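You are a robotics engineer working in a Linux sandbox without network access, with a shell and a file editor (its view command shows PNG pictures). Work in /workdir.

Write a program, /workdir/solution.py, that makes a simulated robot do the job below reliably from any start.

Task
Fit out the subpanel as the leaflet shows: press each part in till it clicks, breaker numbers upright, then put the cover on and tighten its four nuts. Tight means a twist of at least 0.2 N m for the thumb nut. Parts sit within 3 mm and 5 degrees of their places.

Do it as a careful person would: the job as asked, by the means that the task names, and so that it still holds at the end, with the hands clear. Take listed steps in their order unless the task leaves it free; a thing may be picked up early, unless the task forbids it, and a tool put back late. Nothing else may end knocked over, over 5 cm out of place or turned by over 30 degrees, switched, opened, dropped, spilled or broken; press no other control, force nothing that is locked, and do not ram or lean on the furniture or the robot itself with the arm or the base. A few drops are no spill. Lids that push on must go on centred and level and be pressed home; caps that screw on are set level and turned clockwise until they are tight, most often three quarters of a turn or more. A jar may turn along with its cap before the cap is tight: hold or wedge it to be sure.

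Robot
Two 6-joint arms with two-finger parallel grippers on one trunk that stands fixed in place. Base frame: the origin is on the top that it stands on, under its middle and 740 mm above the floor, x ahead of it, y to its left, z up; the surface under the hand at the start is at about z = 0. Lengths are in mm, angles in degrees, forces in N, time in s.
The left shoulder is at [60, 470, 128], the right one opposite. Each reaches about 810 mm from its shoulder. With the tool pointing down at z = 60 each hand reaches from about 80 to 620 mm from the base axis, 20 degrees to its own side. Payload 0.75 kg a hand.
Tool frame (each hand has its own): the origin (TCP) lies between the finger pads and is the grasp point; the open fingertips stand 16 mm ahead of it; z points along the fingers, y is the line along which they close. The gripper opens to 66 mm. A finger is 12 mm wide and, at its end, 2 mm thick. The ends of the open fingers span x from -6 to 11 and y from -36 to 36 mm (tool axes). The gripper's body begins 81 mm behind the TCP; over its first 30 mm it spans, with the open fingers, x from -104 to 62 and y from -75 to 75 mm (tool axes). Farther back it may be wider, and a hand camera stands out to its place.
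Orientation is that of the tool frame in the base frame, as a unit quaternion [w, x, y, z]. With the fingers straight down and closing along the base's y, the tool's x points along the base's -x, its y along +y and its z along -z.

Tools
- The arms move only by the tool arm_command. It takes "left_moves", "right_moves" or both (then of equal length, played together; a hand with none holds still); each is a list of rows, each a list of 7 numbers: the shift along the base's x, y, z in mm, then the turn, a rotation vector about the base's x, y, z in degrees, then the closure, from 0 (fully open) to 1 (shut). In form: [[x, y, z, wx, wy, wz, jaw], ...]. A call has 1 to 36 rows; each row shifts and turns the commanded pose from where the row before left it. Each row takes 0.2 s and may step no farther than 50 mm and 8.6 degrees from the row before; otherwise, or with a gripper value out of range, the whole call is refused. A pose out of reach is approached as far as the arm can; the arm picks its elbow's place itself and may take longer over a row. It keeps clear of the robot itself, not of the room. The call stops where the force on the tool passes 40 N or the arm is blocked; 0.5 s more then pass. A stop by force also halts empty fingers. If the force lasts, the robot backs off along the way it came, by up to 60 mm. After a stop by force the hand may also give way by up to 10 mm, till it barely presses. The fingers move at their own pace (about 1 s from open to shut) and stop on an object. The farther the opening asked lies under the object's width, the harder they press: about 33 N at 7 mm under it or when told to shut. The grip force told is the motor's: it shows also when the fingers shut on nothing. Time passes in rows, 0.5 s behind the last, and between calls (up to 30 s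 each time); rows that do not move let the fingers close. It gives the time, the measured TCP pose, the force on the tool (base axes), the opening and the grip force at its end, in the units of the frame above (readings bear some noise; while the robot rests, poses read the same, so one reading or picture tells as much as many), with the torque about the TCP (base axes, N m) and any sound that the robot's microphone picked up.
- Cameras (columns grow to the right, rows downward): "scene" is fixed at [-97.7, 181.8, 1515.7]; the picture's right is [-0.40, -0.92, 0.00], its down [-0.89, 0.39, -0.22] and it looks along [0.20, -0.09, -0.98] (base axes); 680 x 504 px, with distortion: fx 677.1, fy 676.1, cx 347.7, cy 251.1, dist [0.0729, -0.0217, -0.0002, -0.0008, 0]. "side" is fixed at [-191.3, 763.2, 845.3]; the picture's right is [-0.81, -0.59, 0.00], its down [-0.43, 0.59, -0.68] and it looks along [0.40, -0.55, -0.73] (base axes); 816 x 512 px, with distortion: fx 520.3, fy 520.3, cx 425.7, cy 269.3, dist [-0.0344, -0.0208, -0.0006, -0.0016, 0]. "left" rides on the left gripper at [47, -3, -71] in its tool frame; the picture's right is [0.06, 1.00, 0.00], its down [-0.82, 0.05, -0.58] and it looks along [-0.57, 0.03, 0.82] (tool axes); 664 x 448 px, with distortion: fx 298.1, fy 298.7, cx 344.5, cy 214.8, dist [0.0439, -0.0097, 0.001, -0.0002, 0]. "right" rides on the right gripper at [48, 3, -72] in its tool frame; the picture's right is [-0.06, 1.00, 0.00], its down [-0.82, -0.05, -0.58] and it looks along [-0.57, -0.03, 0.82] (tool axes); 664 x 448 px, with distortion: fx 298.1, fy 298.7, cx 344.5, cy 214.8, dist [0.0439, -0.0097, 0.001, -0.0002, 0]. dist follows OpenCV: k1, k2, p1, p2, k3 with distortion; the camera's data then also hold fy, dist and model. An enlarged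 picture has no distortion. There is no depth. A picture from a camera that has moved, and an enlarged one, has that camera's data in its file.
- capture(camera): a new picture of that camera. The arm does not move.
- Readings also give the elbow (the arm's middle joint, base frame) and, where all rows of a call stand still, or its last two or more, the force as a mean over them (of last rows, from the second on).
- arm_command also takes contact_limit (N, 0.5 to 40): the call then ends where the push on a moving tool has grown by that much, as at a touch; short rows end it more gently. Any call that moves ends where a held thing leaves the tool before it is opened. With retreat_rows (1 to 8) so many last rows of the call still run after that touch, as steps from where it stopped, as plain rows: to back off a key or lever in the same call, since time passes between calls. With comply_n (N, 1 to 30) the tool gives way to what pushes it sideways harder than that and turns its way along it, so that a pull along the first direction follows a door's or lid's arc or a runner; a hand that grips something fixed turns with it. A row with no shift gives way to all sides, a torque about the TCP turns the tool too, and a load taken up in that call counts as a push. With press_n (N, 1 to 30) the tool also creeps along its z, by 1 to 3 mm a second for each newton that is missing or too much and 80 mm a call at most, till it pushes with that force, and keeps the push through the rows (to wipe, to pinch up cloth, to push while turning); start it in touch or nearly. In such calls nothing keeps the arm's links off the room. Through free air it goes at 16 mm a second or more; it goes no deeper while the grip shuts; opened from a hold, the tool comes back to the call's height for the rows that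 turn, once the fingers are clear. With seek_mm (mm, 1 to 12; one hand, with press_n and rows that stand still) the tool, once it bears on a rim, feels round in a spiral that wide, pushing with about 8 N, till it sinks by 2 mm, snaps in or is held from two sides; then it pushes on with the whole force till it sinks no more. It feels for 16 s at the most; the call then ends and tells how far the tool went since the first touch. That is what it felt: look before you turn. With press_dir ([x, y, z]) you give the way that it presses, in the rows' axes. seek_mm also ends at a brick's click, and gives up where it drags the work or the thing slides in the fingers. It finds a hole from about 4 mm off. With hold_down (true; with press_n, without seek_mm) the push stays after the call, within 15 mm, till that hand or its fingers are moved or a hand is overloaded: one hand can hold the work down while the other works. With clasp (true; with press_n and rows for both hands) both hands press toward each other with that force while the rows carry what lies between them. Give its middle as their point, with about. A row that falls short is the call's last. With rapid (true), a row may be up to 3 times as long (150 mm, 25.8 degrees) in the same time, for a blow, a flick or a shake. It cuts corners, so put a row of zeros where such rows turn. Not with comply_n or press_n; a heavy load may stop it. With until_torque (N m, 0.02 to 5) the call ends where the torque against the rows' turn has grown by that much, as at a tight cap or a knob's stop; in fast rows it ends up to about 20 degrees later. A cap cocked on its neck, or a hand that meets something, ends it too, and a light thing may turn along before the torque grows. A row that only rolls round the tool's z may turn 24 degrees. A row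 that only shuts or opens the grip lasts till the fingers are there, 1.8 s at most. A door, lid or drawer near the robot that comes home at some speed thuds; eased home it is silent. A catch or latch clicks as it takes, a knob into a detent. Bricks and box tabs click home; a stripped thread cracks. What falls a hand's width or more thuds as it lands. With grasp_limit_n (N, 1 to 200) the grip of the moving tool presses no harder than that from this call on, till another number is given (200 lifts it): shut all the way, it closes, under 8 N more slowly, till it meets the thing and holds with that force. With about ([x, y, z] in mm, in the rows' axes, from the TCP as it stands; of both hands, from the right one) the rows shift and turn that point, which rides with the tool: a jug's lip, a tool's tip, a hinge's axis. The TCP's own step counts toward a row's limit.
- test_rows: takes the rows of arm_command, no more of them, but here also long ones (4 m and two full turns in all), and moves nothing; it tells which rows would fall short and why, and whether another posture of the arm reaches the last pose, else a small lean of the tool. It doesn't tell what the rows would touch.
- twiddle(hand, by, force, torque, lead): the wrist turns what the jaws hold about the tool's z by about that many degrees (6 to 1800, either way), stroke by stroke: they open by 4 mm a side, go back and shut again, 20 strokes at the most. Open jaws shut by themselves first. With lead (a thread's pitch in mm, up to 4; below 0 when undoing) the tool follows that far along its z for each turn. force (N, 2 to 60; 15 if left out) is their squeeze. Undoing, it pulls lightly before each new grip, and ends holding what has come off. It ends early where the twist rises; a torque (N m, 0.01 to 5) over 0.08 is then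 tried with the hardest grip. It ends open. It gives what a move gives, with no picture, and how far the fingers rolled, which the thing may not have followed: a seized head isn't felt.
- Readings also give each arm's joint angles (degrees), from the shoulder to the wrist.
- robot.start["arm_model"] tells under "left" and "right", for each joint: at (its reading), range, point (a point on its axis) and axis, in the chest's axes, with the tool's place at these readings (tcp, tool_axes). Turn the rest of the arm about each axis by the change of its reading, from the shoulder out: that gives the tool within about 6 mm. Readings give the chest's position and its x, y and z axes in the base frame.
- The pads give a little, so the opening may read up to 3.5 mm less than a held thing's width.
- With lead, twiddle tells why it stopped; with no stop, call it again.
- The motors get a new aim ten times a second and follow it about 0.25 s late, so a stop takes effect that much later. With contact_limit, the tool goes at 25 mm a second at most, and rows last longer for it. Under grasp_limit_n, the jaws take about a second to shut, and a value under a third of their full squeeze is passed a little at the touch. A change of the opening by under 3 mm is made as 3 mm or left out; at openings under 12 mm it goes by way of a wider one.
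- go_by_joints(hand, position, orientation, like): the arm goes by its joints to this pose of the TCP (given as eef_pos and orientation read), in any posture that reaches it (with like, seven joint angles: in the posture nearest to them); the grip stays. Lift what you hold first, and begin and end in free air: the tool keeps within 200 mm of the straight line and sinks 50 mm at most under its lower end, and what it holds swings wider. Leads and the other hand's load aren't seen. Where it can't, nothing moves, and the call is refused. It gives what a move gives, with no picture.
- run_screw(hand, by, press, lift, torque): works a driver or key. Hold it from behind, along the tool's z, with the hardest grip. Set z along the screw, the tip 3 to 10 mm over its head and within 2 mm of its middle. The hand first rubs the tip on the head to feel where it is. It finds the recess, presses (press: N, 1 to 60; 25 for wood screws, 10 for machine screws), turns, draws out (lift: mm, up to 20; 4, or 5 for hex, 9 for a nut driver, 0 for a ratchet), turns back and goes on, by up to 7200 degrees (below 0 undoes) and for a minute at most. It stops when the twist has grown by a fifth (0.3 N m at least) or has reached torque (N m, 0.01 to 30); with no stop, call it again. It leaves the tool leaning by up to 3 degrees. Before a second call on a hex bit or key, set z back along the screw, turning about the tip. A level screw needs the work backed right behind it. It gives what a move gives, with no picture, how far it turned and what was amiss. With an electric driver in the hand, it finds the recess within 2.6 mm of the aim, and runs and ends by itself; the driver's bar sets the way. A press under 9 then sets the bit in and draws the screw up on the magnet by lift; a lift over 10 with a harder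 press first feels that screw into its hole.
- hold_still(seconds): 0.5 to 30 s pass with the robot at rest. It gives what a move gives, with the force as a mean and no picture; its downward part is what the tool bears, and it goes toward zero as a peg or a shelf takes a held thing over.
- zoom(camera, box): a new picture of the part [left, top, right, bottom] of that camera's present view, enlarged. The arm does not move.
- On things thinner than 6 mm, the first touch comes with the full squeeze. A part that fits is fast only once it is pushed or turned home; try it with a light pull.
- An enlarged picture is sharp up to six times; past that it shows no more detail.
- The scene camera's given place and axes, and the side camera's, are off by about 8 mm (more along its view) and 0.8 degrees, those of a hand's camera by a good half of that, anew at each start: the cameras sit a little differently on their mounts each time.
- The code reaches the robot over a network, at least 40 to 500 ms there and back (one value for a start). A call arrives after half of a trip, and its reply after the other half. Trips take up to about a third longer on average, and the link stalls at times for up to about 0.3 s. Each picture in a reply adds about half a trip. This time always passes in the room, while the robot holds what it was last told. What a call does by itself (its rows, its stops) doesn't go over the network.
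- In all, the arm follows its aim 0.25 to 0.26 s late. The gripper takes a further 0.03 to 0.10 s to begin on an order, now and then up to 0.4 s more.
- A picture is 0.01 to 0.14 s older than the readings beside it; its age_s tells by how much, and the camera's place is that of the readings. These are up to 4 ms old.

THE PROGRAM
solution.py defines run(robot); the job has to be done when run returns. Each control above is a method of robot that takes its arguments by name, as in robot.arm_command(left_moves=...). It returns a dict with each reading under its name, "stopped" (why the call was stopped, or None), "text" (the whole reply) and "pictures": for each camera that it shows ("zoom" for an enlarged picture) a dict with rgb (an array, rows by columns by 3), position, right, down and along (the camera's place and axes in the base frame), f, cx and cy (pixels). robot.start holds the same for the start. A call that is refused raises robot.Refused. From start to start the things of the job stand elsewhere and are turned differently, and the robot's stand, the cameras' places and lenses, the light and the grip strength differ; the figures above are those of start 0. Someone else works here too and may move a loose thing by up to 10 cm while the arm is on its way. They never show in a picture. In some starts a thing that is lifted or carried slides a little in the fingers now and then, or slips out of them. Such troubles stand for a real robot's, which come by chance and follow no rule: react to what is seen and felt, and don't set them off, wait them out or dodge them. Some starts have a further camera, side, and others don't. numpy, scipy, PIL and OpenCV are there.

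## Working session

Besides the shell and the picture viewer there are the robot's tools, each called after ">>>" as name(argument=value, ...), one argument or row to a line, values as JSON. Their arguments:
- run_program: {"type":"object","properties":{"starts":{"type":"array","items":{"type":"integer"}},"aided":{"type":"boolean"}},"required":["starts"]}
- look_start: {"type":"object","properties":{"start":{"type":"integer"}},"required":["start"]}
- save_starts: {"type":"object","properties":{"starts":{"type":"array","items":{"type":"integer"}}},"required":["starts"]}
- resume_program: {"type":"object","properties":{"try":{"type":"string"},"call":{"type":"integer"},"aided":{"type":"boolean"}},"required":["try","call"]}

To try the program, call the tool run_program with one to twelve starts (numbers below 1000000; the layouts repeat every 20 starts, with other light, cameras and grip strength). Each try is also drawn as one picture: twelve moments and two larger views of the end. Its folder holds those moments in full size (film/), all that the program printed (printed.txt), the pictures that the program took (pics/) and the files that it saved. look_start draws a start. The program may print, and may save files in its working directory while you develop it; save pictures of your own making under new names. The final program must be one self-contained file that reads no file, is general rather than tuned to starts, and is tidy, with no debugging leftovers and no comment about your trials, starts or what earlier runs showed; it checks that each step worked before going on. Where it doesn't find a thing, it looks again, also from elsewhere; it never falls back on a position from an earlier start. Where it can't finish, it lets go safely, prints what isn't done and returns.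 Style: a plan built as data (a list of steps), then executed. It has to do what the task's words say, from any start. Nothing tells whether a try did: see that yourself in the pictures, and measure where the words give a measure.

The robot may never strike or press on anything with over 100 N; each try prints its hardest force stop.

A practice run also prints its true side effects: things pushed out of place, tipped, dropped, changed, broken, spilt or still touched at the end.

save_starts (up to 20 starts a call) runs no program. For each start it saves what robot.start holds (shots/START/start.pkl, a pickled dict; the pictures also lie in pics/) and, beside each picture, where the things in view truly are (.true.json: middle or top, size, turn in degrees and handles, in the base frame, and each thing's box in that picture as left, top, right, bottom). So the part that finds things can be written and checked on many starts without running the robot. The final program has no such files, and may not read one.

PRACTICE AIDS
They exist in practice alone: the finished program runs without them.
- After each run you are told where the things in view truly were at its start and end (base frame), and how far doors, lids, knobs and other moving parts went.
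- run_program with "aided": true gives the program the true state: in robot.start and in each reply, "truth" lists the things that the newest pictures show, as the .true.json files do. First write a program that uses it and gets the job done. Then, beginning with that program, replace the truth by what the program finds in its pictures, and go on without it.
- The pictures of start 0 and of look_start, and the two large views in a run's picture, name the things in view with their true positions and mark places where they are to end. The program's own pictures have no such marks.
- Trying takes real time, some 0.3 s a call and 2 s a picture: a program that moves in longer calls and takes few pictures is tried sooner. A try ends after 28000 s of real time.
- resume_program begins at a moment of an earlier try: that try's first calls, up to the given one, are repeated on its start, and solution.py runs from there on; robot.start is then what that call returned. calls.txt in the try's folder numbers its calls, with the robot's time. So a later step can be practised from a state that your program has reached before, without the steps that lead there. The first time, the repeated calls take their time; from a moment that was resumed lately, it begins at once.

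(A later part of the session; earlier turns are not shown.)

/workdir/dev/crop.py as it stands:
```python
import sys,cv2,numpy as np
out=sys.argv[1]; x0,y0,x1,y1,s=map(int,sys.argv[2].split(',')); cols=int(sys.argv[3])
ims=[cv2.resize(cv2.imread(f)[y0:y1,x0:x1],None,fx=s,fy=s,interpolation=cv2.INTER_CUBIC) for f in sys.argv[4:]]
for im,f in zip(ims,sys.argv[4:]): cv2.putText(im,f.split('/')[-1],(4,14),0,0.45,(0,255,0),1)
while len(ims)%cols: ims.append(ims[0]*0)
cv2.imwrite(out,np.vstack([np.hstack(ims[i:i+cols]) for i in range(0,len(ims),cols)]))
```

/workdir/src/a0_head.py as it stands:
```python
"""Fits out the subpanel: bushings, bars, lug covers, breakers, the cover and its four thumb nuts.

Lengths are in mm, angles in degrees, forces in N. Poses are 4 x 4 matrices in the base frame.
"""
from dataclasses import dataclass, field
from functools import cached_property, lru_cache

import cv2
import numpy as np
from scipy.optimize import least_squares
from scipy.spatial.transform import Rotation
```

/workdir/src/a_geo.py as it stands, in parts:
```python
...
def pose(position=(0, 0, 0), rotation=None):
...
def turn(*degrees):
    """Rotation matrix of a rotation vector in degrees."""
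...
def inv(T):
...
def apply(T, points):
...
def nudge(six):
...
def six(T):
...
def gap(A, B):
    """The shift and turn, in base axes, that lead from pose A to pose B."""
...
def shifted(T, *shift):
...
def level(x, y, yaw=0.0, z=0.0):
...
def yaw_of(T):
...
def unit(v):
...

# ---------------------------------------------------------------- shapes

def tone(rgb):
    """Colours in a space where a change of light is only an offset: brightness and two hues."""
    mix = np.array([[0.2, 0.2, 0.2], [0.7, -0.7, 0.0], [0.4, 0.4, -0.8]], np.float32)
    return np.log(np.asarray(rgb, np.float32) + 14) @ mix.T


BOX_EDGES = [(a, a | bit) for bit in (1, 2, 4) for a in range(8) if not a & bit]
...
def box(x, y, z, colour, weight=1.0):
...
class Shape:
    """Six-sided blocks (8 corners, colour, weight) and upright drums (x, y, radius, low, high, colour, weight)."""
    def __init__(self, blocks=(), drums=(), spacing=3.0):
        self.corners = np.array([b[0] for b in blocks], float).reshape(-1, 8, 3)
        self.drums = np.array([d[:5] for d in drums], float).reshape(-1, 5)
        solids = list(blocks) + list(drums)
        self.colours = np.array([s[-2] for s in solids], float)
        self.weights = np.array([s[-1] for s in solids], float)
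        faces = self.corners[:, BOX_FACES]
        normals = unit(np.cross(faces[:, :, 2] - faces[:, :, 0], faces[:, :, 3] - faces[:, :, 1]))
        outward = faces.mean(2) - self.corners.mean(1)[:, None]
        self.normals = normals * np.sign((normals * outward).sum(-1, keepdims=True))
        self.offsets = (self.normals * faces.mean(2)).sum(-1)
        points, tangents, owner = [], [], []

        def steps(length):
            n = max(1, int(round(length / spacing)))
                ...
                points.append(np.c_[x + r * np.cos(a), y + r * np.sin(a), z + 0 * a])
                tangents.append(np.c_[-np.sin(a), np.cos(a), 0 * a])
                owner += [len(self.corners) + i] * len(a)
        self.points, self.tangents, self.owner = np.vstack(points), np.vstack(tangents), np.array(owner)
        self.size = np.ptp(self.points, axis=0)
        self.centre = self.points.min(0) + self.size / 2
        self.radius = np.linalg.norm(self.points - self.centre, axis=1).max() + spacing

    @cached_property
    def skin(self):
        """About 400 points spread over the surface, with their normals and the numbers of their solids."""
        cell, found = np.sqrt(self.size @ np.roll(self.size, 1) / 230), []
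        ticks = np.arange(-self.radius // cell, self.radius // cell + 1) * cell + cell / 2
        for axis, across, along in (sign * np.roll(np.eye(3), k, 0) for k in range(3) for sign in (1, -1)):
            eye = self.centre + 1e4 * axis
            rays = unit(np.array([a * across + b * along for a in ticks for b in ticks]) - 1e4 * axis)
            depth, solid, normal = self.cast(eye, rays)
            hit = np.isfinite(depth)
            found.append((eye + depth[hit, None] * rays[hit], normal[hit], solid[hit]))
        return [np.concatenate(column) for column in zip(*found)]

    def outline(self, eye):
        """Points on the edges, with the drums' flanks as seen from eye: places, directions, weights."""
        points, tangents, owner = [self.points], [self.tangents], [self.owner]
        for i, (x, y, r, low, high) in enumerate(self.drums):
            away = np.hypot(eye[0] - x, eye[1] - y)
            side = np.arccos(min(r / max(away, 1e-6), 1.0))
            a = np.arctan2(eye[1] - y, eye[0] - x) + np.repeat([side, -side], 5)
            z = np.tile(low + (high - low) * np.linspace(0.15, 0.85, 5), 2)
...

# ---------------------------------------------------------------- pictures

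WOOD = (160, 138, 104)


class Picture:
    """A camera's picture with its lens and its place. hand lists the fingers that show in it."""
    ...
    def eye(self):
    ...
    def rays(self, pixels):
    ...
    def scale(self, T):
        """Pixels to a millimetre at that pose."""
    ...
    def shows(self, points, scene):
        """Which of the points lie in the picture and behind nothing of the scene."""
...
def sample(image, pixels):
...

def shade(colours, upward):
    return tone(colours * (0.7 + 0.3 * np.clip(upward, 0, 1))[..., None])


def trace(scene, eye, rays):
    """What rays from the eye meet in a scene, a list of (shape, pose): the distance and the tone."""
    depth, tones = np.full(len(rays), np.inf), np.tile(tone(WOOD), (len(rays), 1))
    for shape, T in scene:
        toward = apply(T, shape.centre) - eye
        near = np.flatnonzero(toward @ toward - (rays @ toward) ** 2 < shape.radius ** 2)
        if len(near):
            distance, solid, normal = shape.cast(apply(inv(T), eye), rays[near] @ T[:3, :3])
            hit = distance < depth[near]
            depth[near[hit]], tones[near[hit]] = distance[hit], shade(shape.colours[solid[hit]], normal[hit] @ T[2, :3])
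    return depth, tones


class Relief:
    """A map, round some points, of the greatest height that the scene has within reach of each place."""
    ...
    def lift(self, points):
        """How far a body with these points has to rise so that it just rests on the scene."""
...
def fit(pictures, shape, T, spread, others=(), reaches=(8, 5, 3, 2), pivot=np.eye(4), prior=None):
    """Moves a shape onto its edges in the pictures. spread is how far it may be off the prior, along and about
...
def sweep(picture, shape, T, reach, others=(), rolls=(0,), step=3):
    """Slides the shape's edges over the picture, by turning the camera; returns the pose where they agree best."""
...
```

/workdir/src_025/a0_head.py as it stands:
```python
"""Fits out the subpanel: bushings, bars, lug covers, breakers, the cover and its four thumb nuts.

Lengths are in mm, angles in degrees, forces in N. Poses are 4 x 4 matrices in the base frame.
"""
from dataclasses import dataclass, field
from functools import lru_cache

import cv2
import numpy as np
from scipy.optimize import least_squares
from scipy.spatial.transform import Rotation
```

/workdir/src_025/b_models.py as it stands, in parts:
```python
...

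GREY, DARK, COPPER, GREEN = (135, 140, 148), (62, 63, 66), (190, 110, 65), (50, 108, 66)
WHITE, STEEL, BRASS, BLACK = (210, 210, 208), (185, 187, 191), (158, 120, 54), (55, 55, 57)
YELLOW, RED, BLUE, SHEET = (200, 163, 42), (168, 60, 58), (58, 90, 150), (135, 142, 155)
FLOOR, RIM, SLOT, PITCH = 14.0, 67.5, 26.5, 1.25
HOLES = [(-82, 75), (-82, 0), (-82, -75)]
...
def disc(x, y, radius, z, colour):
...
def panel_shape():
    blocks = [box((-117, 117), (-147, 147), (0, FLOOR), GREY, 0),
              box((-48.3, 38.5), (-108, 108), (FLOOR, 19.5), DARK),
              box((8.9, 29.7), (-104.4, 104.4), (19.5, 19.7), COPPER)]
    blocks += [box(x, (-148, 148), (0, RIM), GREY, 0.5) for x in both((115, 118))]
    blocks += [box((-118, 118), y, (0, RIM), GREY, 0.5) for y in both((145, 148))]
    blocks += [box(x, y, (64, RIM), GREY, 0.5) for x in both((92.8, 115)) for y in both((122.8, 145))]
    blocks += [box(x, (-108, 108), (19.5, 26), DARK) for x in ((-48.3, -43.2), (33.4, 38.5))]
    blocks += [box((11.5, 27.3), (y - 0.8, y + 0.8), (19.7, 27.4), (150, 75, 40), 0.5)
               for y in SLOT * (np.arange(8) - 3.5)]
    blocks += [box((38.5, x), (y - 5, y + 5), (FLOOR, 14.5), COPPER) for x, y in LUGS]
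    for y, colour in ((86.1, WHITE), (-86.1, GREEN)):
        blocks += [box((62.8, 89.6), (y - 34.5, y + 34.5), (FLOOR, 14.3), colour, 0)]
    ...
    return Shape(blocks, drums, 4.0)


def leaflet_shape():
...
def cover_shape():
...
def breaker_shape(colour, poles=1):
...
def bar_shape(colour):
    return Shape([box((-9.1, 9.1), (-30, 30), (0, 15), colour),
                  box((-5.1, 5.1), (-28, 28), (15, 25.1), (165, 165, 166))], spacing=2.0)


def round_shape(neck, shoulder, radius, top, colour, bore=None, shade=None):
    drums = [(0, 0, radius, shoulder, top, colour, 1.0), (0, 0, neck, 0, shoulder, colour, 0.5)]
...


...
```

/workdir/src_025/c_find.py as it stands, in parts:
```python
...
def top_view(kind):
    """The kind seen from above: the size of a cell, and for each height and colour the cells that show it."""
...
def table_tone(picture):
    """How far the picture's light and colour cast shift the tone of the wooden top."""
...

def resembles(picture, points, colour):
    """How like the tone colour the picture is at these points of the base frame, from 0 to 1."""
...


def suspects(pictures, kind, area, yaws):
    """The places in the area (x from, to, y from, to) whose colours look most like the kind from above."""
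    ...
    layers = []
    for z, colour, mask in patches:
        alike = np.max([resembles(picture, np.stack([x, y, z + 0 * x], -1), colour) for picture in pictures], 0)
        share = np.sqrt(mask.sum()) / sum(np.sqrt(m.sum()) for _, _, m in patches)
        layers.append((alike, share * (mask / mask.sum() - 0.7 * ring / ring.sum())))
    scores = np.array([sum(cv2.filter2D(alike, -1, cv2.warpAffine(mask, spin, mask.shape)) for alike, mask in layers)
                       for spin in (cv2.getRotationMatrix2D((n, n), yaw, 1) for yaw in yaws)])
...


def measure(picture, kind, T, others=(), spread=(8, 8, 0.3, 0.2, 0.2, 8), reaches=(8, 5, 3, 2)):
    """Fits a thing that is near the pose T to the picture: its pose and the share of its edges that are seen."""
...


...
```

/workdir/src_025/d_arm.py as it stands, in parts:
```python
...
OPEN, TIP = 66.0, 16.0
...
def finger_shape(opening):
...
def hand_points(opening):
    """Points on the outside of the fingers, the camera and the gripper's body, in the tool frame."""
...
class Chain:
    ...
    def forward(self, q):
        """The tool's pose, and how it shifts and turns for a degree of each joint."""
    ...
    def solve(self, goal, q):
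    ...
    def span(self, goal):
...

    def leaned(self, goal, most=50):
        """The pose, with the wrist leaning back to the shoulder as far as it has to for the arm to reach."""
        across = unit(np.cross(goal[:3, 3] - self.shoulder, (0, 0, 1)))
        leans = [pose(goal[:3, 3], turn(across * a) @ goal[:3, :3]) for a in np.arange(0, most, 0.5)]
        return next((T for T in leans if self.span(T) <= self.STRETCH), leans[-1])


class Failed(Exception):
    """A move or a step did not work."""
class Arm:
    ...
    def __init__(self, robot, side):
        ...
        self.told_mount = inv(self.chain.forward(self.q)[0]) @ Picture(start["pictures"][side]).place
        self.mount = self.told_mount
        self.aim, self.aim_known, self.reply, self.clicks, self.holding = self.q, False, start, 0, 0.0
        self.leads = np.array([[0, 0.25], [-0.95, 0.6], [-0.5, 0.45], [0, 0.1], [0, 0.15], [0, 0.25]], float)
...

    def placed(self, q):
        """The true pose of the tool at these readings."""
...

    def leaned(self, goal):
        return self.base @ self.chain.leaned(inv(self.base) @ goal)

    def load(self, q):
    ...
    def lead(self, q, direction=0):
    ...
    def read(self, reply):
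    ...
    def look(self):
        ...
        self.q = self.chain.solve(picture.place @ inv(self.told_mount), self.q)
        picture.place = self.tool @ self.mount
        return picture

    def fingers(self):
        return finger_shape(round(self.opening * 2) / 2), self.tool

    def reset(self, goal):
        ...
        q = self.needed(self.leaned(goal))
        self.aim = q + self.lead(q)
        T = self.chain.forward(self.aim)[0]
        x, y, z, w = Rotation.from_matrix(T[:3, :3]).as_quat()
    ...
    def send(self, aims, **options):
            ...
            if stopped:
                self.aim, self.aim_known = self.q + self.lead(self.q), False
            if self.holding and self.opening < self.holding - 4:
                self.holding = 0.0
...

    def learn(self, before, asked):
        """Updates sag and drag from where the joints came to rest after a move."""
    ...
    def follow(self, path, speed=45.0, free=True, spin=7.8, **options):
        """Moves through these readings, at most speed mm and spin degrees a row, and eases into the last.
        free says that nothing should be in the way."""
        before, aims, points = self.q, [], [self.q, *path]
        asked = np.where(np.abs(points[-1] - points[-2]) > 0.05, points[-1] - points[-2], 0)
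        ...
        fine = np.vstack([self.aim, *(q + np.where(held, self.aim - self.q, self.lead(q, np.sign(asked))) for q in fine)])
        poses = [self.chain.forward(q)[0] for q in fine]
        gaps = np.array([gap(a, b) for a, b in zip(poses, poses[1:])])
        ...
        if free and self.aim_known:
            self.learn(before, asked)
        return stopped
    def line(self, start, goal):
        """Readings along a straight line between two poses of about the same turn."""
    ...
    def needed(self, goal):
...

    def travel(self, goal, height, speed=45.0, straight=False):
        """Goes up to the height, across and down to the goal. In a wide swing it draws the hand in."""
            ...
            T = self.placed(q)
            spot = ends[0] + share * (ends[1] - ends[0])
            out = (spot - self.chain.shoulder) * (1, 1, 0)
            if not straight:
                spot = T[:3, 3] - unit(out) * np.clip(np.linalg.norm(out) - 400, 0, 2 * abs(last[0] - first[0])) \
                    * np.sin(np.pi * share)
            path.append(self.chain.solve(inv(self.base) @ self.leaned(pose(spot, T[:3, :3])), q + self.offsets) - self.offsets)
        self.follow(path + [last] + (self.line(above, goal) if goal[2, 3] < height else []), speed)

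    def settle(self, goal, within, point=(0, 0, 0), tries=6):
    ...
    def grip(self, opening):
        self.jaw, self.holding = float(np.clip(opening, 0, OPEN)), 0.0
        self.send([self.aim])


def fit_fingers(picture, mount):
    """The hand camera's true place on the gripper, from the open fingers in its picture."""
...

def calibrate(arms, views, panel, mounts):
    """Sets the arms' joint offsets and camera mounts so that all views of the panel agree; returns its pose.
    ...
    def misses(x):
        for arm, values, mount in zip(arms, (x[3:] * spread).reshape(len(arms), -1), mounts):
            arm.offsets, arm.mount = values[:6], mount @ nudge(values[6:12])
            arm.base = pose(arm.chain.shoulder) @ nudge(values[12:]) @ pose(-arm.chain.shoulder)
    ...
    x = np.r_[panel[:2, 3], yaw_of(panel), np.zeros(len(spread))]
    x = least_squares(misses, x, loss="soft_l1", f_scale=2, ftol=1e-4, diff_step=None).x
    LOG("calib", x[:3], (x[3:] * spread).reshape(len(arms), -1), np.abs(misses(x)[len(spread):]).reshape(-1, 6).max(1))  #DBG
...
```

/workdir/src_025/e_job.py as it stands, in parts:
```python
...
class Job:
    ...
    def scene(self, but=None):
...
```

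View /tmp/a.png

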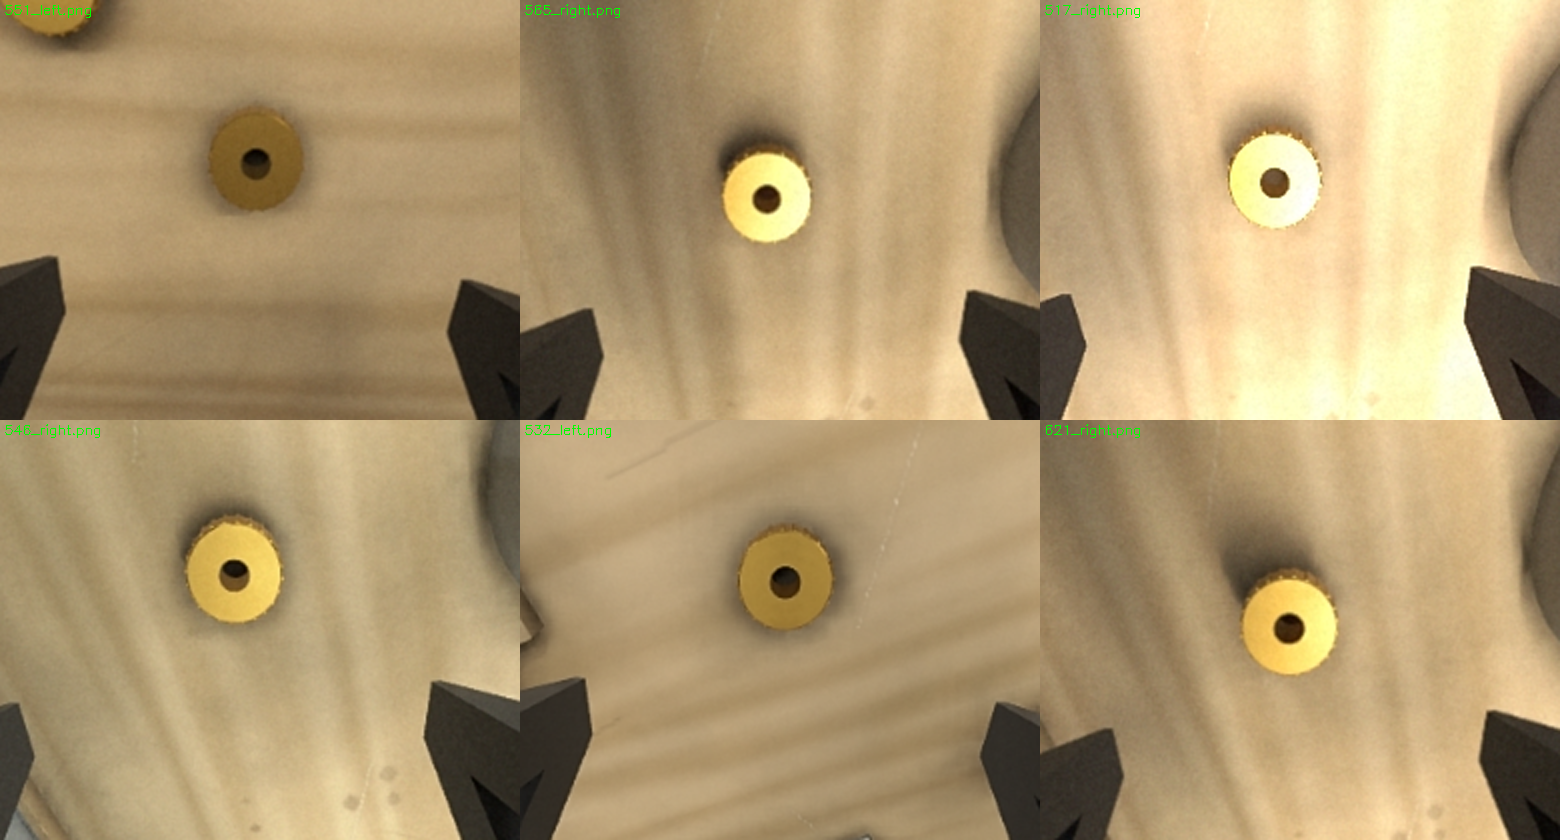

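```bash
cd /workdir; grep -n "left the tool\|FAILED\|checkpoint failed" runs/025_start[13]/log.txt | cut -c1-150; for s in 1 3; do grep -n "zoom\|scene" runs/025_start$s/calls.txt | cut -c1-120 | head -20; done
```

```text
runs/025_start1/log.txt:119:#144 FAILED lug cover 1 the fingers missed the lug cover
runs/025_start1/log.txt:120:#144 checkpoint failed
runs/025_start1/log.txt:178:#222 >> arm_command stopped in row 24 (right hand): the held thing left the tool; the commanded pose is now the measured o
runs/025_start1/log.txt:179:#222 FAILED main breaker in slots 1 and 2 the right hand lost what it held
runs/025_start1/log.txt:180:#222 checkpoint failed
runs/025_start1/log.txt:188:#241 FAILED main breaker in slots 1 and 2 no double breaker in sight
runs/025_start1/log.txt:189:#241 checkpoint failed
runs/025_start1/log.txt:196:#256 FAILED main breaker in slots 1 and 2 no double breaker in sight
runs/025_start1/log.txt:197:#256 checkpoint failed
runs/025_start3/log.txt:89:#113 >> arm_command stopped in row 13 (right hand): the held thing left the tool; the commanded pose is now the measured on
runs/025_start3/log.txt:90:#113 FAILED bushing 3 the right hand lost what it held
runs/025_start3/log.txt:91:#113 checkpoint failed
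runs/025_start3/log.txt:103:#132 FAILED bushing 3 no bushing in sight
runs/025_start3/log.txt:104:#132 checkpoint failed
runs/025_start3/log.txt:115:#147 FAILED bushing 3 no bushing in sight
runs/025_start3/log.txt:116:#147 checkpoint failed
8:8 12.1 s zoom
9:9 12.2 s zoom
10:10 12.3 s zoom
11:11 12.4 s zoom
12:12 12.6 s zoom
13:13 12.7 s zoom
14:14 12.8 s zoom
15:15 12.9 s zoom
153:153 286.6 s zoom
154:154 286.8 s zoom
155:155 286.9 s zoom
156:156 287.0 s zoom
157:157 287.1 s zoom
158:158 287.2 s zoom
159:159 287.4 s zoom
160:160 287.5 s zoom
232:232 428.7 s zoom
233:233 428.9 s zoom
234:234 429.0 s zoom
235:235 429.1 s zoom
8:8 14.8 s zoom
9:9 15.0 s zoom
10:10 15.2 s zoom
11:11 15.4 s zoom
12:12 15.6 s zoom
13:13 15.8 s zoom
14:14 16.0 s zoom
15:15 16.2 s zoom
123:123 250.8 s zoom
124:124 251.0 s zoom
125:125 251.2 s zoom
126:126 251.4 s zoom
127:127 251.6 s zoom
128:128 251.8 s zoom
129:129 252.0 s zoom
130:130 252.2 s zoom
138:138 295.0 s zoom
139:139 295.2 s zoom
140:140 295.4 s zoom
141:141 295.5 s zoom
```

```bash
cd /workdir; python dev/crop.py /tmp/a.png 0,0,680,504,1 2 $(python dev/pic.py 025_start1:236 025_start1:237 025_start3:126 025_start3:127)
```

```text
(no output)
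```

View /tmp/a.png

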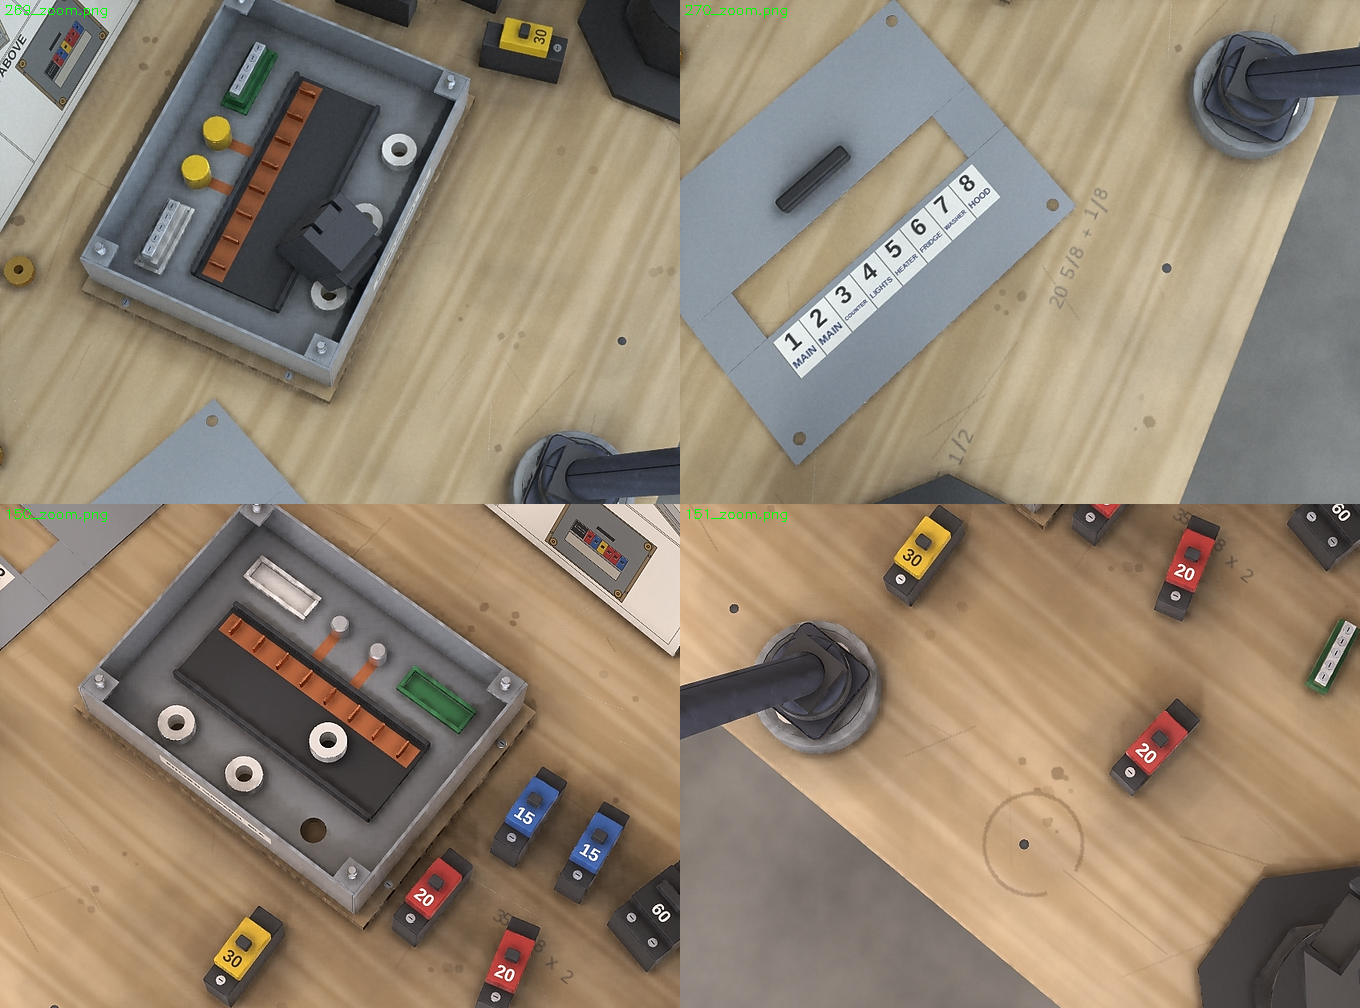

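```bash
cd /workdir; python - <<'EOF'
import re
# ---- geo: glaring look
s=open('src/a_geo.py').read()
s=s.replace('''        self.weights = np.array([s[-1] for s in solids], float)
''','''        self.tops = self.colours  # their colours where they face up
        self.weights = np.array([s[-1] for s in solids], float)
''')
s=s.replace('''    @cached_property
    def skin(self):''','''    @cached_property
    def glaring(self):
        """The same shape with a lamp mirrored in its metal."""
        twin, metal = copy(self), [[tuple(colour) in METALS] for colour in self.colours]
        twin.tops = np.where(metal, np.minimum(1.7 * self.colours, 255), self.colours)
        return twin

    def tones(self, solids, upward):
        upward = np.clip(upward, 0, 1)[..., None]
        return tone(0.7 * (1 - upward) * self.colours[solids] + upward * self.tops[solids])

    @cached_property
    def skin(self):''')
s=s.replace('''def shade(colours, upward):
    return tone(colours * (0.7 + 0.3 * np.clip(upward, 0, 1))[..., None])


''','').replace("shade(shape.colours[solid[hit]], normal[hit] @ T[2, :3])","shape.tones(solid[hit], normal[hit] @ T[2, :3])")
s=s.replace('''WOOD = (160, 138, 104)


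''','').replace('''# ---------------------------------------------------------------- shapes

''','''# ---------------------------------------------------------------- shapes

WOOD, WHITE, BLACK, DARK, GREY = (160, 138, 104), (210, 210, 208), (55, 55, 57), (62, 63, 66), (135, 140, 148)
YELLOW, RED, BLUE, GREEN, COPPER = (200, 163, 42), (168, 60, 58), (58, 90, 150), (50, 108, 66), (190, 110, 65)
METALS = STEEL, TIN, BRASS, SHEET = (185, 187, 191), (165, 165, 166), (158, 120, 54), (135, 142, 155)


''').replace("# ---------------------------------------------------------------- pictures\n\nclass","# ---------------------------------------------------------------- pictures\n\nclass")
open('src/a_geo.py','w').write(s)
h=open('src/a0_head.py').read().replace('from dataclasses','from copy import copy\nfrom dataclasses').replace('lru_cache\n','lru_cache\nfrom itertools import islice, product\n')
open('src/a0_head.py','w').write(h)

# ---- models
s=open('src/b_models.py').read()
s=s[:s.index('GREY, DARK, COPPER')]+s[s.index('FLOOR, RIM, SLOT'):]
s=s.replace("(165, 165, 166)","TIN")
s=s.replace('''    blocks = [box((-117, 117), (-147, 147), (0, FLOOR), GREY, 0),
''','''    blocks = [box((-118, 118), (-166, 166), (0, 10), WOOD, 0), box((-117, 117), (-147, 147), (0, FLOOR), GREY, 0),
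''')
s=s[:s.index('def round_shape')]+'''def round_shape(neck, shoulder, radius, top, colour, bore, shade):
    return Shape([], [(0, 0, radius, shoulder, top, colour, 1.0), (0, 0, neck, 0, shoulder, colour, 0.5),
                      disc(0, 0, bore, top, shade), disc(0, 0, bore, 0.28, shade)], 2.0)


def cap_shape():
    return Shape([], [(0, 0, 12.5, 0, 22, YELLOW, 1), (0, 0, 11.5, 22, 23, YELLOW, 0), disc(0, 0, 9.5, 0.28, (110, 85, 20))], 2)


@dataclass(eq=False)
class Kind:
    """A kind of thing, with its origin in the middle of its underside."""
    name: str
    shape: Shape
    period: float = 360  # the turn after which it looks the same; 0 if it is round
    width: float = 0  # to fit it, the fingers close on this width, along its x,
    grip: float = 0  # with their tips at this height,
    handle: float = 0  # this far along its x
    entry: float = 0  # how far over its seat it first meets the panel
    sunk: float = 2.5  # and under which height it is in
    top: float = 0  # the height at which fingertips press it home,
    straddle: float = 0  # with this opening
    pinches: tuple = ()  # where it can be held if it has fallen: the axis to close along, the width, the middle
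    faces_robot: bool = False


def breaker(name, colour, poles=1):
    more = SLOT * (poles - 1)
    pinches = [(0, 44, (0, y, 54)) for y in {0, -more / 2, more / 2}] + [(2, 46, (x, 0, 23)) for x in (-31, 31)]
    pinches += [(1, 25.2 + more, (x, 0, z)) for x, z in ((0, 46), (0, 28), (0, 12), (-24, 26), (24, 26))]
    return Kind(name, breaker_shape(colour, poles), 360, 44, 48.5, entry=6.5, top=60, straddle=30, pinches=pinches)


def bar(name, colour):
    pinches = [(axis, width, (0, y, z)) for axis, width, z in ((0, 10.2, 21), (0, 18.2, 8), (2, 25.1, 12.5)) for y in (0, -20, 20)]
    return Kind(name, bar_shape(colour), 180, 10.2, 17, entry=4, top=25.1, pinches=pinches + [(1, 56, (0, 0, 21)), (1, 60, (0, 0, 9))])


PANEL = Kind("panel", panel_shape(), faces_robot=True)
LEAFLET = Kind("leaflet", leaflet_shape(), faces_robot=True)
COVER = Kind("cover", cover_shape(), 360, 12, 5, handle=42, entry=14.5, sunk=3, pinches=[(0, 12, (42, 0, 13))])
BUSHING = Kind("bushing", round_shape(10.7, 9, 16, 22, WHITE, 7.3, (85, 85, 85)), 0, 32, 13.5, entry=9, sunk=3.5,
               top=22, straddle=22, pinches=[(0, 32, (0, 0, 15.5)), (2, 22, (0, 0, 11))])
LUG_COVER = Kind("lug cover", cap_shape(), 0, 25, 11, entry=18, sunk=7, top=23, pinches=[(0, 25, (0, 0, 12)), (2, 23, (0, 0, 11.5))])
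NUT = Kind("thumb nut", round_shape(8.3, 5.3, 12.8, 14.6, BRASS, 4.05, (70, 45, 15)), 0, 25.6, 3.5, entry=11.8, sunk=9.8,
           pinches=[(0, 25.6, (0, 0, 10)), (2, 14.6, (0, 0, 7.3))])
NEUTRAL_BAR, GROUND_BAR = bar("neutral bar", (178, 174, 168)), bar("ground bar", GREEN)
DOUBLE_BREAKER, RED_BREAKER = breaker("double breaker", BLACK, 2), breaker("red breaker", RED)
BLUE_BREAKER, YELLOW_BREAKER = breaker("blue breaker", BLUE), breaker("yellow breaker", YELLOW)
'''
open('src/b_models.py','w').write(s)

# ---- find
s=open('src/c_find.py').read()
s=s[:s.index('def resembles')]+'''def alike(tones, expected):
    """How like the expected tones the seen ones are, from 0 to 1."""
    spread = (0.45, 0.2, 0.25) + np.abs(expected) * (0, 0.35, 0.35)
    return np.exp(-(((tones - expected) / spread) ** 2).sum(-1)).astype(np.float32)


def resembles(picture, points, expected):
    pixels = picture.pixels(points)
    return picture.inside(pixels) * alike(sample(picture.tones(1.2), pixels) - table_tone(picture), expected)


'''+s[s.index('def suspects'):s.index('def measure')].replace('''        alike = np.max([resembles(picture, np.stack([x, y, z + 0 * x], -1), colour) for picture in pictures], 0)''','''        layer = np.max([resembles(picture, np.stack([x, y, z + 0 * x], -1), colour) for picture in pictures], 0)''').replace("layers.append((alike,","layers.append((layer,").replace("cv2.filter2D(alike, -1, cv2.warpAffine(mask, spin, mask.shape)) for alike, mask in layers","cv2.filter2D(layer, -1, cv2.warpAffine(mask, spin, mask.shape)) for layer, mask in layers")+'''def measure(pictures, kind, T, spread, others=(), reaches=(8, 5, 3, 2), pivot=None):
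    """Fits a thing that is near the pose T to the pictures: its pose and the share of its edges that are seen.
    spread is how far it may be off; without a pivot, along and about the base's axes through its middle."""
    pivot = inv(T) @ pose(apply(T, kind.shape.centre)) if pivot is None else pivot
    plain = fit(pictures, kind.shape, T, spread, others, reaches, pivot)[:2]
    if plain[1] > 0.7 or (kind.shape.glaring.tops == kind.shape.tops).all():
        return plain
    glaring = fit(pictures, kind.shape.glaring, T, spread, [(shape.glaring, U) for shape, U in others], reaches, pivot)[:2]
    return max(plain, glaring, key=lambda trial: trial[1])


def slid(picture, kind, T, reach, others):
    """The pose, shifted level by up to reach mm to where the thing's edges agree best with the picture."""
    middle = apply(T, kind.shape.centre)
    ray = apply(sweep(picture, kind.shape, T, reach * picture.scale(T), others), kind.shape.centre) - picture.eye
    return shifted(T, *(picture.eye + ray * (middle - picture.eye)[2] / ray[2] - middle))


def footprint(shape, T):
    return cv2.convexHull(apply(T, shape.points)[:, :2].astype(np.float32))


def overlaps(shape, T, others):
    mine = footprint(shape, T)
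    return any(cv2.intersectConvexConvex(mine, footprint(*other))[0] > 0.25 * cv2.contourArea(mine) for other in others)


def hue_match(picture, kind, T, others=()):
    """How well the colours of the thing's faces agree with the picture, from 0 to 1."""
    shape = kind.shape
    points, normals, solids = apply(T, shape.skin[0]), shape.skin[1] @ T[:3, :3].T, shape.skin[2]
    facing = (normals * unit(picture.eye - points)).sum(1) * picture.shows(points, [(shape, T), *others])
    likeness = np.max([resembles(picture, points, look.tones(solids, normals[:, 2])) for look in (shape, shape.glaring)], 0)
    matches, weights = [0.0], [1e-3]
    for colour in np.unique(shape.colours, axis=0):
        mine = (shape.colours[solids] == colour).all(1) & (facing > 0.4)
        if mine.sum() > 3:
            matches.append(np.percentile(likeness[mine], 70))
            weights.append(np.sqrt(mine.sum()) * (0.2 + np.linalg.norm(tone(colour)[1:])))
    return np.average(matches, weights=weights)


def in_view(picture, kind, T, others=()):
    """The share of a thing that lies in the picture and behind none of the others."""
    return picture.shows(apply(T, kind.shape.points[::len(kind.shape.points) // 60 + 1]), others).mean()


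def best_view(pictures, kind, T):
    return max(pictures, key=lambda picture: in_view(picture, kind, T) * picture.scale(T) ** 0.1)


def find(pictures, kind, area, others=(), count=1):
    """Up to count things of the kind that stand on the table within the area, as (score, pose), the surest first."""
    step = 4 if top_view(kind)[0] > 2 else 12
    yaws = np.arange(-40, 41, step) if kind.faces_robot else np.arange(0, kind.period or 1, step)
    guesses = (T for T in suspects(pictures, kind, area, yaws)
               if not overlaps(kind.shape, T, others) and in_view(best_view(pictures, kind, T), kind, T, others) > 0.45)
    trials, found = [], []
    for guess in islice(guesses, count + 3):
        picture = best_view(pictures, kind, guess)
        first = int(np.clip(3 * top_view(kind)[0] * picture.scale(guess), 5, 24))
        for flip in (0, 180) if kind.period == 360 and not kind.faces_robot else (0,):
            T, score = measure([picture], kind, guess @ level(0, 0, flip), (10, 10, 1.5, 0.5, 0.5, 10), others,
                               (first, first * 2 // 3, 5, 3, 2, 2))
            trials.append((score * hue_match(picture, kind, T, others), level(T[0, 3], T[1, 3], yaw_of(T))))
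    for score, T in sorted(trials, key=lambda trial: -trial[0]):
        if not overlaps(kind.shape, T, [*others, *((kind.shape, place) for _, place in found)]):
            found.append((score, T))
    return found[:count]


class Survey:
    """Tells, for every second pixel of a picture, how well a scene explains it. If there is an earlier picture
    of the same view, with the scene as it was then, it stands in for the scene wherever that is unchanged."""

    def __init__(self, picture, scene, earlier=None, then=()):
        seen = picture.tones(1.2)[::2, ::2]
        self.picture, self.scene, self.seen = picture, scene, seen - table_tone(picture)
        self.rays = picture.rays(np.indices(seen.shape[:2])[::-1].transpose(1, 2, 0) * 2.0)
        depth, expected = trace(scene + picture.hand, picture.eye, self.rays.reshape(-1, 3))
        self.depth = np.minimum(depth.reshape(seen.shape[:2]), picture.eye[2] / np.maximum(-self.rays[..., 2], 0.05))
        self.explained = cv2.dilate(alike(self.seen, expected.reshape(seen.shape)), np.ones((3, 3)))
        if earlier:
            moved = ~np.isclose(trace(then, picture.eye, self.rays.reshape(-1, 3))[0], depth).reshape(seen.shape[:2])
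            change = seen - earlier.tones(1.2)[::2, ::2]
            same = np.exp(-(((change - np.median(change, axis=(0, 1))) / 0.1) ** 2).sum(-1))
            self.explained = np.where(cv2.dilate(moved.astype(np.uint8), np.ones((7, 7))), self.explained,
                                      np.maximum(same, 0.5 * self.explained))

    def confirms(self, kind, T):
        """Whether the picture looks as it should where it shows a thing of the scene."""
        points = apply(T, kind.shape.skin[0])
        points = points[self.picture.shows(points, self.scene)]
        return len(points) < 20 or sample(self.explained, self.picture.pixels(points) / 2).mean() > 0.55

    def evidence(self, kind):
        """For each pixel and each solid of the kind: how much better that solid explains it than the scene does."""
        solids = np.arange(len(kind.shape.colours))
        likeness = np.max([alike(self.seen[:, :, None], look.tones(solids, 0 * solids + upward))
                           for look, upward in ((kind.shape, 0.2), (kind.shape, 1), (kind.shape.glaring, 1))], 0)
        return np.log((likeness + 0.12) / (self.explained[..., None] + 0.12)).astype(np.float32)

    def strangers(self, kind, area):
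        """The patches within the area that the scene does not explain and that have the kind's colours: (strength, place)."""
        places = self.picture.eye + self.rays * (self.depth - kind.shape.size[2] / 3)[..., None]
        inside = (places[..., :2] > area[::2]).all(-1) & (places[..., :2] < area[1::2]).all(-1)
        size = kind.shape.radius * self.picture.focal[0] / np.median(self.depth) / 2
        large = np.bincount(kind.shape.skin[2], minlength=len(kind.shape.colours)) > 40
        strength = cv2.GaussianBlur(inside * np.maximum(self.evidence(kind)[..., large].max(-1), 0), (0, 0), 0.45 * size,
                                    borderType=cv2.BORDER_CONSTANT)
        peaks = (strength == cv2.dilate(strength, np.ones((int(size) + 3,) * 2))) & (strength > 0.15)
        return list(zip(strength[peaks], places[peaks]))

    def resting_poses(self, kind, place):
        """The likeliest poses of a thing that lies on the scene near the place. From each face down and each
        turn, random steps climb toward a pose that covers the evidence and lies low."""
        shape, evidence, random = kind.shape, self.evidence(kind), np.random.default_rng(0)
        points, normals, solids = shape.skin[0] - shape.centre, *shape.skin[1:]
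        relief = Relief(self.scene, place + 3 * shape.radius * np.array([[-1], [1]]))
        faces = [(0, 0, 0), (90, 0, 0), (180, 0, 0), (-90, 0, 0), (0, 90, 0), (0, -90, 0)]
        faces = faces[:1] if kind is COVER else faces if kind.period else faces[:3]
        turns = np.array([turn(0, 0, yaw) @ turn(face) for face in faces for yaw in range(0, 360, 30)])
        middles, rows = np.tile(place, (len(turns), 1)), np.arange(len(turns))
        for spread in np.geomspace(1, 0.1, 20):
            steps = random.normal(size=(len(turns), 24, 6)) * spread * np.r_[[0.3 * shape.radius] * 3, 14, 14, 14]
            steps[:, 0], steps[:, 1:9, 3:5] = 0, 0
            turns = Rotation.from_rotvec(steps[..., 3:].reshape(-1, 3), degrees=True).as_matrix().reshape(-1, 24, 3, 3) @ turns[:, None]
            middles = middles[:, None] + steps[..., :3]
            middles[..., 2] += relief.lift(middles[:, :, None] + points @ turns.swapaxes(2, 3))
            cloud = middles[:, :, None] + points @ turns.swapaxes(2, 3)
            pixels = self.picture.pixels(cloud)
            column, row = np.moveaxis(np.clip(pixels / 2 + 0.5, 0, np.array(self.depth.shape[::-1]) - 1).astype(int), -1, 0)
            shown = self.picture.inside(pixels) & (np.linalg.norm(cloud - self.picture.eye, axis=-1) < self.depth[row, column] + 4)
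            facing = np.maximum(unit(self.picture.eye - place) @ turns @ normals.T, 0)
            merits = (shown * facing * evidence[row, column, solids]).mean(-1) - 0.05 * middles[..., 2] / shape.radius
            best = merits.argmax(1)
            turns, middles, merits = turns[rows, best], middles[rows, best], merits[rows, best]
        marks, poses = np.eye(3)[0 if kind.period else 2:] * shape.radius + shape.centre, []
        for i in np.argsort(-merits):
            T = pose(middles[i], turns[i]) @ pose(-shape.centre)
            if all(np.abs(apply(T, marks) - apply(other, marks)).max() > 0.35 * shape.radius for other in poses):
                poses.append(T)
        return poses[:12]
'''
open('src/c_find.py','w').write(s)

# ---- arm
s=open('src/d_arm.py').read()
s=s.replace('''    def leaned(self, goal, most=50):
        """The pose, with the wrist leaning back to the shoulder as far as it has to for the arm to reach."""
        across = unit(np.cross(goal[:3, 3] - self.shoulder, (0, 0, 1)))
        leans = [pose(goal[:3, 3], turn(across * a) @ goal[:3, :3]) for a in np.arange(0, most, 0.5)]
        return next((T for T in leans if self.span(T) <= self.STRETCH), leans[-1])
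''','''    def leaned(self, goal, about):
        """The pose, leaning back to the shoulder about a point of the tool as far as it has to for the arm to reach."""
        across, pivot = unit(np.cross(goal[:3, 3] - self.shoulder, (0, 0, 1))), apply(goal, about)
        leans = (pose(pivot, turn(across * a)) @ pose(-pivot) @ goal for a in np.arange(0, 55, 0.5))
        return next((T for T in leans if self.span(T) <= self.STRETCH), goal)
''')
s=s.replace('''    def leaned(self, goal):
        return self.base @ self.chain.leaned(inv(self.base) @ goal)
''','''    def leaned(self, goal, about=(0, 0, 0)):
        return self.base @ self.chain.leaned(inv(self.base) @ goal, about)

    def near(self, goal, q):
        """The readings for a pose, or a leaning one if that is too far, that lie nearest to q."""
        return self.chain.solve(inv(self.base) @ self.leaned(goal), q + self.offsets) - self.offsets
''')
s=s.replace('''        picture.place = self.tool @ self.mount
        return picture

    def fingers(self):
        return finger_shape(round(self.opening * 2) / 2), self.tool
''','''        picture.place, picture.hand = self.tool @ self.mount, [(finger_shape(round(self.opening * 2) / 2), self.tool)]
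        return picture

    def call(self, control, **arguments):
        """Runs a control that moves the arm. Returns why it stopped or fell short, or None."""
        try:
            reply = self.read(control(**arguments))
        except self.robot.Refused as refusal:
            raise Failed(f"the {self.side} arm refuses: {refusal}") from refusal
        stopped = reply["stopped"] or next((line for line in reply["text"].splitlines() if "out of reach" in line), None)
        if stopped:
            self.aim, self.aim_known = self.q + self.lead(self.q), False
        if self.holding and self.opening < self.holding - 4:
            self.holding = 0.0
            raise Failed(f"the {self.side} hand lost what it held")
        return stopped
''')
a=s.index('        self.aim = q + self.lead(q)\n'); b=s.index('    def learn(self')
s=s[:a]+'''        T = self.chain.forward(q + self.lead(q))[0]
        x, y, z, w = Rotation.from_matrix(T[:3, :3]).as_quat()
        if not self.call(self.robot.go_by_joints, hand=self.side, position=T[:3, 3].tolist(), orientation=[w, x, y, z],
                         like=self.reply[self.side + "_joint angles"]):
            self.aim, self.aim_known = q + self.lead(q), True
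        LOG("reset", self.aim - self.q, gap(goal, self.tool))  #DBG

    def send(self, aims, **options):
        """Plays joint commands, one to a row. Returns why the arm stopped short, or None."""
        for first in range(0, len(aims), 36):
            poses = [self.chain.forward(q)[0] for q in [self.aim, *aims[first:first + 36]]]
            rows = [[*map(float, gap(a, b)), 1 - self.jaw / OPEN] for a, b in zip(poses, poses[1:])]
            self.aim = aims[first:first + 36][-1]
            if stopped := self.call(self.robot.arm_command, **{self.side + "_moves": rows}, **options):
                return stopped
        return None

'''+s[b:]
s=s.replace('''            raise Failed(f"the {self.side} arm refuses''','''            self.aim, self.aim_known = self.q + self.lead(self.q), False
            raise Failed(f"the {self.side} arm refuses''')
a=s.index('        before, aims, points = self.q, [], [self.q, *path]'); b=s.index('        poses = [self.chain.forward(q)[0] for q in fine]')
s=s[:a]+'''        before, aims, points = self.q, [], np.array([self.q, *path])
        asked = np.where(np.abs(np.diff(points, axis=0)) > 0.05, np.diff(points, axis=0), 0)
        idle = ~asked.any(0) & (np.abs(points[-1] - self.q) < 0.05)
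        fine = np.array([self.aim, *(q + np.where(idle, self.aim - self.q, self.lead(q, np.sign(move)))
                                     for a, b, move in zip(points, points[1:], asked) for q in np.linspace(a, b, 7)[1:])])
'''+s[b:]
s=s.replace("self.learn(before, asked)","self.learn(before, asked[-1])")
s=s.replace("def travel(self, goal, height, speed=45.0, straight=False):","def travel(self, goal, height):")
s=s.replace('''            spot = ends[0] + share * (ends[1] - ends[0])
            out = (spot - self.chain.shoulder) * (1, 1, 0)
            if not straight:
                spot = T[:3, 3] - unit(out) * np.clip(np.linalg.norm(out) - 400, 0, 2 * abs(last[0] - first[0])) \\
                    * np.sin(np.pi * share)
            path.append(self.chain.solve(inv(self.base) @ self.leaned(pose(spot, T[:3, :3])), q + self.offsets) - self.offsets)
        self.follow(path + [last] + (self.line(above, goal) if goal[2, 3] < height else []), speed)
''','''            out = (ends[0] + share * (ends[1] - ends[0]) - self.chain.shoulder) * (1, 1, 0)
            drawn = np.clip(np.linalg.norm(out) - 400, 0, 2 * abs(last[0] - first[0])) * np.sin(np.pi * share)
            path.append(self.near(shifted(T, *(-drawn * unit(out))), q))
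        self.follow(path + [last] + (self.line(above, goal) if goal[2, 3] < height else []))

    def glide(self, goal, scene, cargo=()):
        """Goes to the goal on a straight course, unhurried, and keeps the hand and these points of the tool's
        frame just clear of the scene on the way."""
        here, last = self.tool, self.needed(self.leaned(goal))
        way = goal[:3, 3] - here[:3, 3]
        shares = np.linspace(0, 1, int(max(np.linalg.norm(way[:2]) / 20, np.abs(last - self.q).max() / 12)) + 2)
        guesses = self.q + shares[:, None] * (last - self.q)
        stations = [pose(here[:3, 3] + share * way, self.placed(q)[:3, :3]) for share, q in zip(shares, guesses)]
        body = np.vstack([hand_points(round(max(self.opening, self.jaw))), *cargo])
        points = np.array([apply(T, body) for T in stations])
        lifts = np.maximum(Relief(scene, points.reshape(-1, 3), 24).lift(points) + 15, 0)
        lifts = (lifts - 0.8 * np.linalg.norm(way[:2]) * np.abs(shares - shares[:, None])).max(1)
        stations = [shifted(T, 0, 0, lift) for T, lift in zip(stations, lifts)]
        path = self.line(here, stations[0]) if lifts[0] > 1 else []
        path += [self.near(T, q) for T, q in zip(stations[1:], guesses[1:])]
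        self.follow(path + (self.line(stations[-1], goal) if lifts[-1] > 1 else []), 22)
''')
a=s.index('def fit_fingers'); b=s.index('def calibrate')
s=s[:a]+'''    def find_mount(self, backdrops):
        """Finds the camera's true place on the gripper from the open fingers in its picture. The brightest of
        several pictures of them shows them best."""
        picture, tool, shape, trials = self.look(), self.tool, finger_shape(OPEN), []
        picture.rgb, picture.hand = np.max([picture.rgb, *backdrops], 0), []
        for depth in (-12, -6, 0, 6, 12):
            T = sweep(picture, shape, tool @ pose((0, 0, depth)), 45)
            trials.append(fit([picture], shape, pose(T[:3, 3], tool[:3, :3]), (5, 5, 5, 0.5, 0.5, 0.5), (),
                              (20, 14, 8, 5, 3, 3), pose(self.mount[:3, 3]), tool))
        T, score, _ = max(trials, key=lambda trial: trial[1])
        LOG("fingers", self.side, score, six(inv(self.mount) @ inv(T) @ picture.place))  #DBG
        if score < 0.5:
            raise Failed(f"the {self.side} camera does not show the fingers")
        self.mount = self.seen_mount = inv(T) @ picture.place


'''+s[b:]
s=s.replace('''self.send([self.aim])


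    def find_mount''','''self.send([self.aim])

    def find_mount''')
s=s.replace("self.mount = self.told_mount\n","self.mount = self.seen_mount = self.told_mount\n")
s=s.replace("def calibrate(arms, views, panel, mounts):","def calibrate(arms, views, panel):")
s=s.replace('''        for arm, values, mount in zip(arms, (x[3:] * spread).reshape(len(arms), -1), mounts):
            arm.offsets, arm.mount = values[:6], mount @ nudge(values[6:12])''','''        for arm, values in zip(arms, (x[3:] * spread).reshape(len(arms), -1)):
            arm.offsets, arm.mount = values[:6], arm.seen_mount @ nudge(values[6:12])''').replace(", diff_step=None","")
open('src/d_arm.py','w').write(s)
EOF
grep -n "fingers" runs/025_start*/log.txt | grep -v FAILED | cut -c1-140
```

```text
runs/025_start0/log.txt:3:#17 fingers left 0.92 [ 3.71 -3.29 -0.49  0.23  0.38 -0.3 ]
runs/025_start0/log.txt:4:#19 fingers right 0.81 [ 0.81 -4.17 -2.2   0.04 -0.28 -0.05]
runs/025_start1/log.txt:3:#17 fingers left 0.83 [ 2.9  -0.11  2.76 -0.38  0.5   0.24]
runs/025_start1/log.txt:4:#19 fingers right 0.91 [ 2.39  2.29 -0.96 -0.35 -0.15 -0.43]
runs/025_start2/log.txt:3:#17 fingers left 0.86 [-2.39  0.77  2.63 -0.29 -0.03  0.27]
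runs/025_start2/log.txt:4:#19 fingers right 0.79 [ 2.21 -1.04 -1.46 -0.18 -0.   -0.  ]
runs/025_start3/log.txt:3:#17 fingers left 0.93 [-5.77 -1.75 -1.1  -0.06 -0.45  0.16]
runs/025_start3/log.txt:4:#19 fingers right 0.79 [ 2.96 -4.77  1.71  0.07  0.4   0.06]
runs/025_start4/log.txt:3:#17 fingers left 0.91 [-1.5  -1.67 14.26  0.04  0.02  0.27]
runs/025_start4/log.txt:4:#19 fingers right 0.49 [ -7.4    9.85 -19.26  -0.09  -0.03  -0.06]
runs/025_start5/log.txt:3:#17 fingers left 0.92 [-2.19 -0.13 -1.49  0.29 -0.13 -0.63]
runs/025_start5/log.txt:4:#19 fingers right 0.74 [-0.29 -0.78  3.48 -0.2  -0.05  0.16]
runs/025_start6/log.txt:3:#17 fingers left 0.88 [-1.55  1.11 -3.55  0.01 -0.12  0.03]
runs/025_start6/log.txt:4:#19 fingers right 0.74 [ 2.47 -4.57 -3.47  0.55 -0.62  0.73]
runs/025_start7/log.txt:3:#17 fingers left 0.85 [ 2.58 -0.06 10.66 -0.04  0.38  0.07]
runs/025_start7/log.txt:4:#19 fingers right 0.66 [-0.23 -1.97  5.18 -0.04 -0.17  0.31]
runs/025_start8/log.txt:3:#17 fingers left 0.97 [ -1.7   -0.21 -12.48   0.49   0.03  -0.25]
runs/025_start8/log.txt:4:#19 fingers right 0.79 [ 3.4  -0.71 -3.68  0.08  0.    0.64]
runs/025_start9/log.txt:3:#17 fingers left 0.87 [-2.66  0.7  -1.86 -0.1  -0.38 -0.27]
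runs/025_start9/log.txt:4:#19 fingers right 0.74 [ 3.35 -0.09 -0.95 -0.12 -0.09 -0.26]
```

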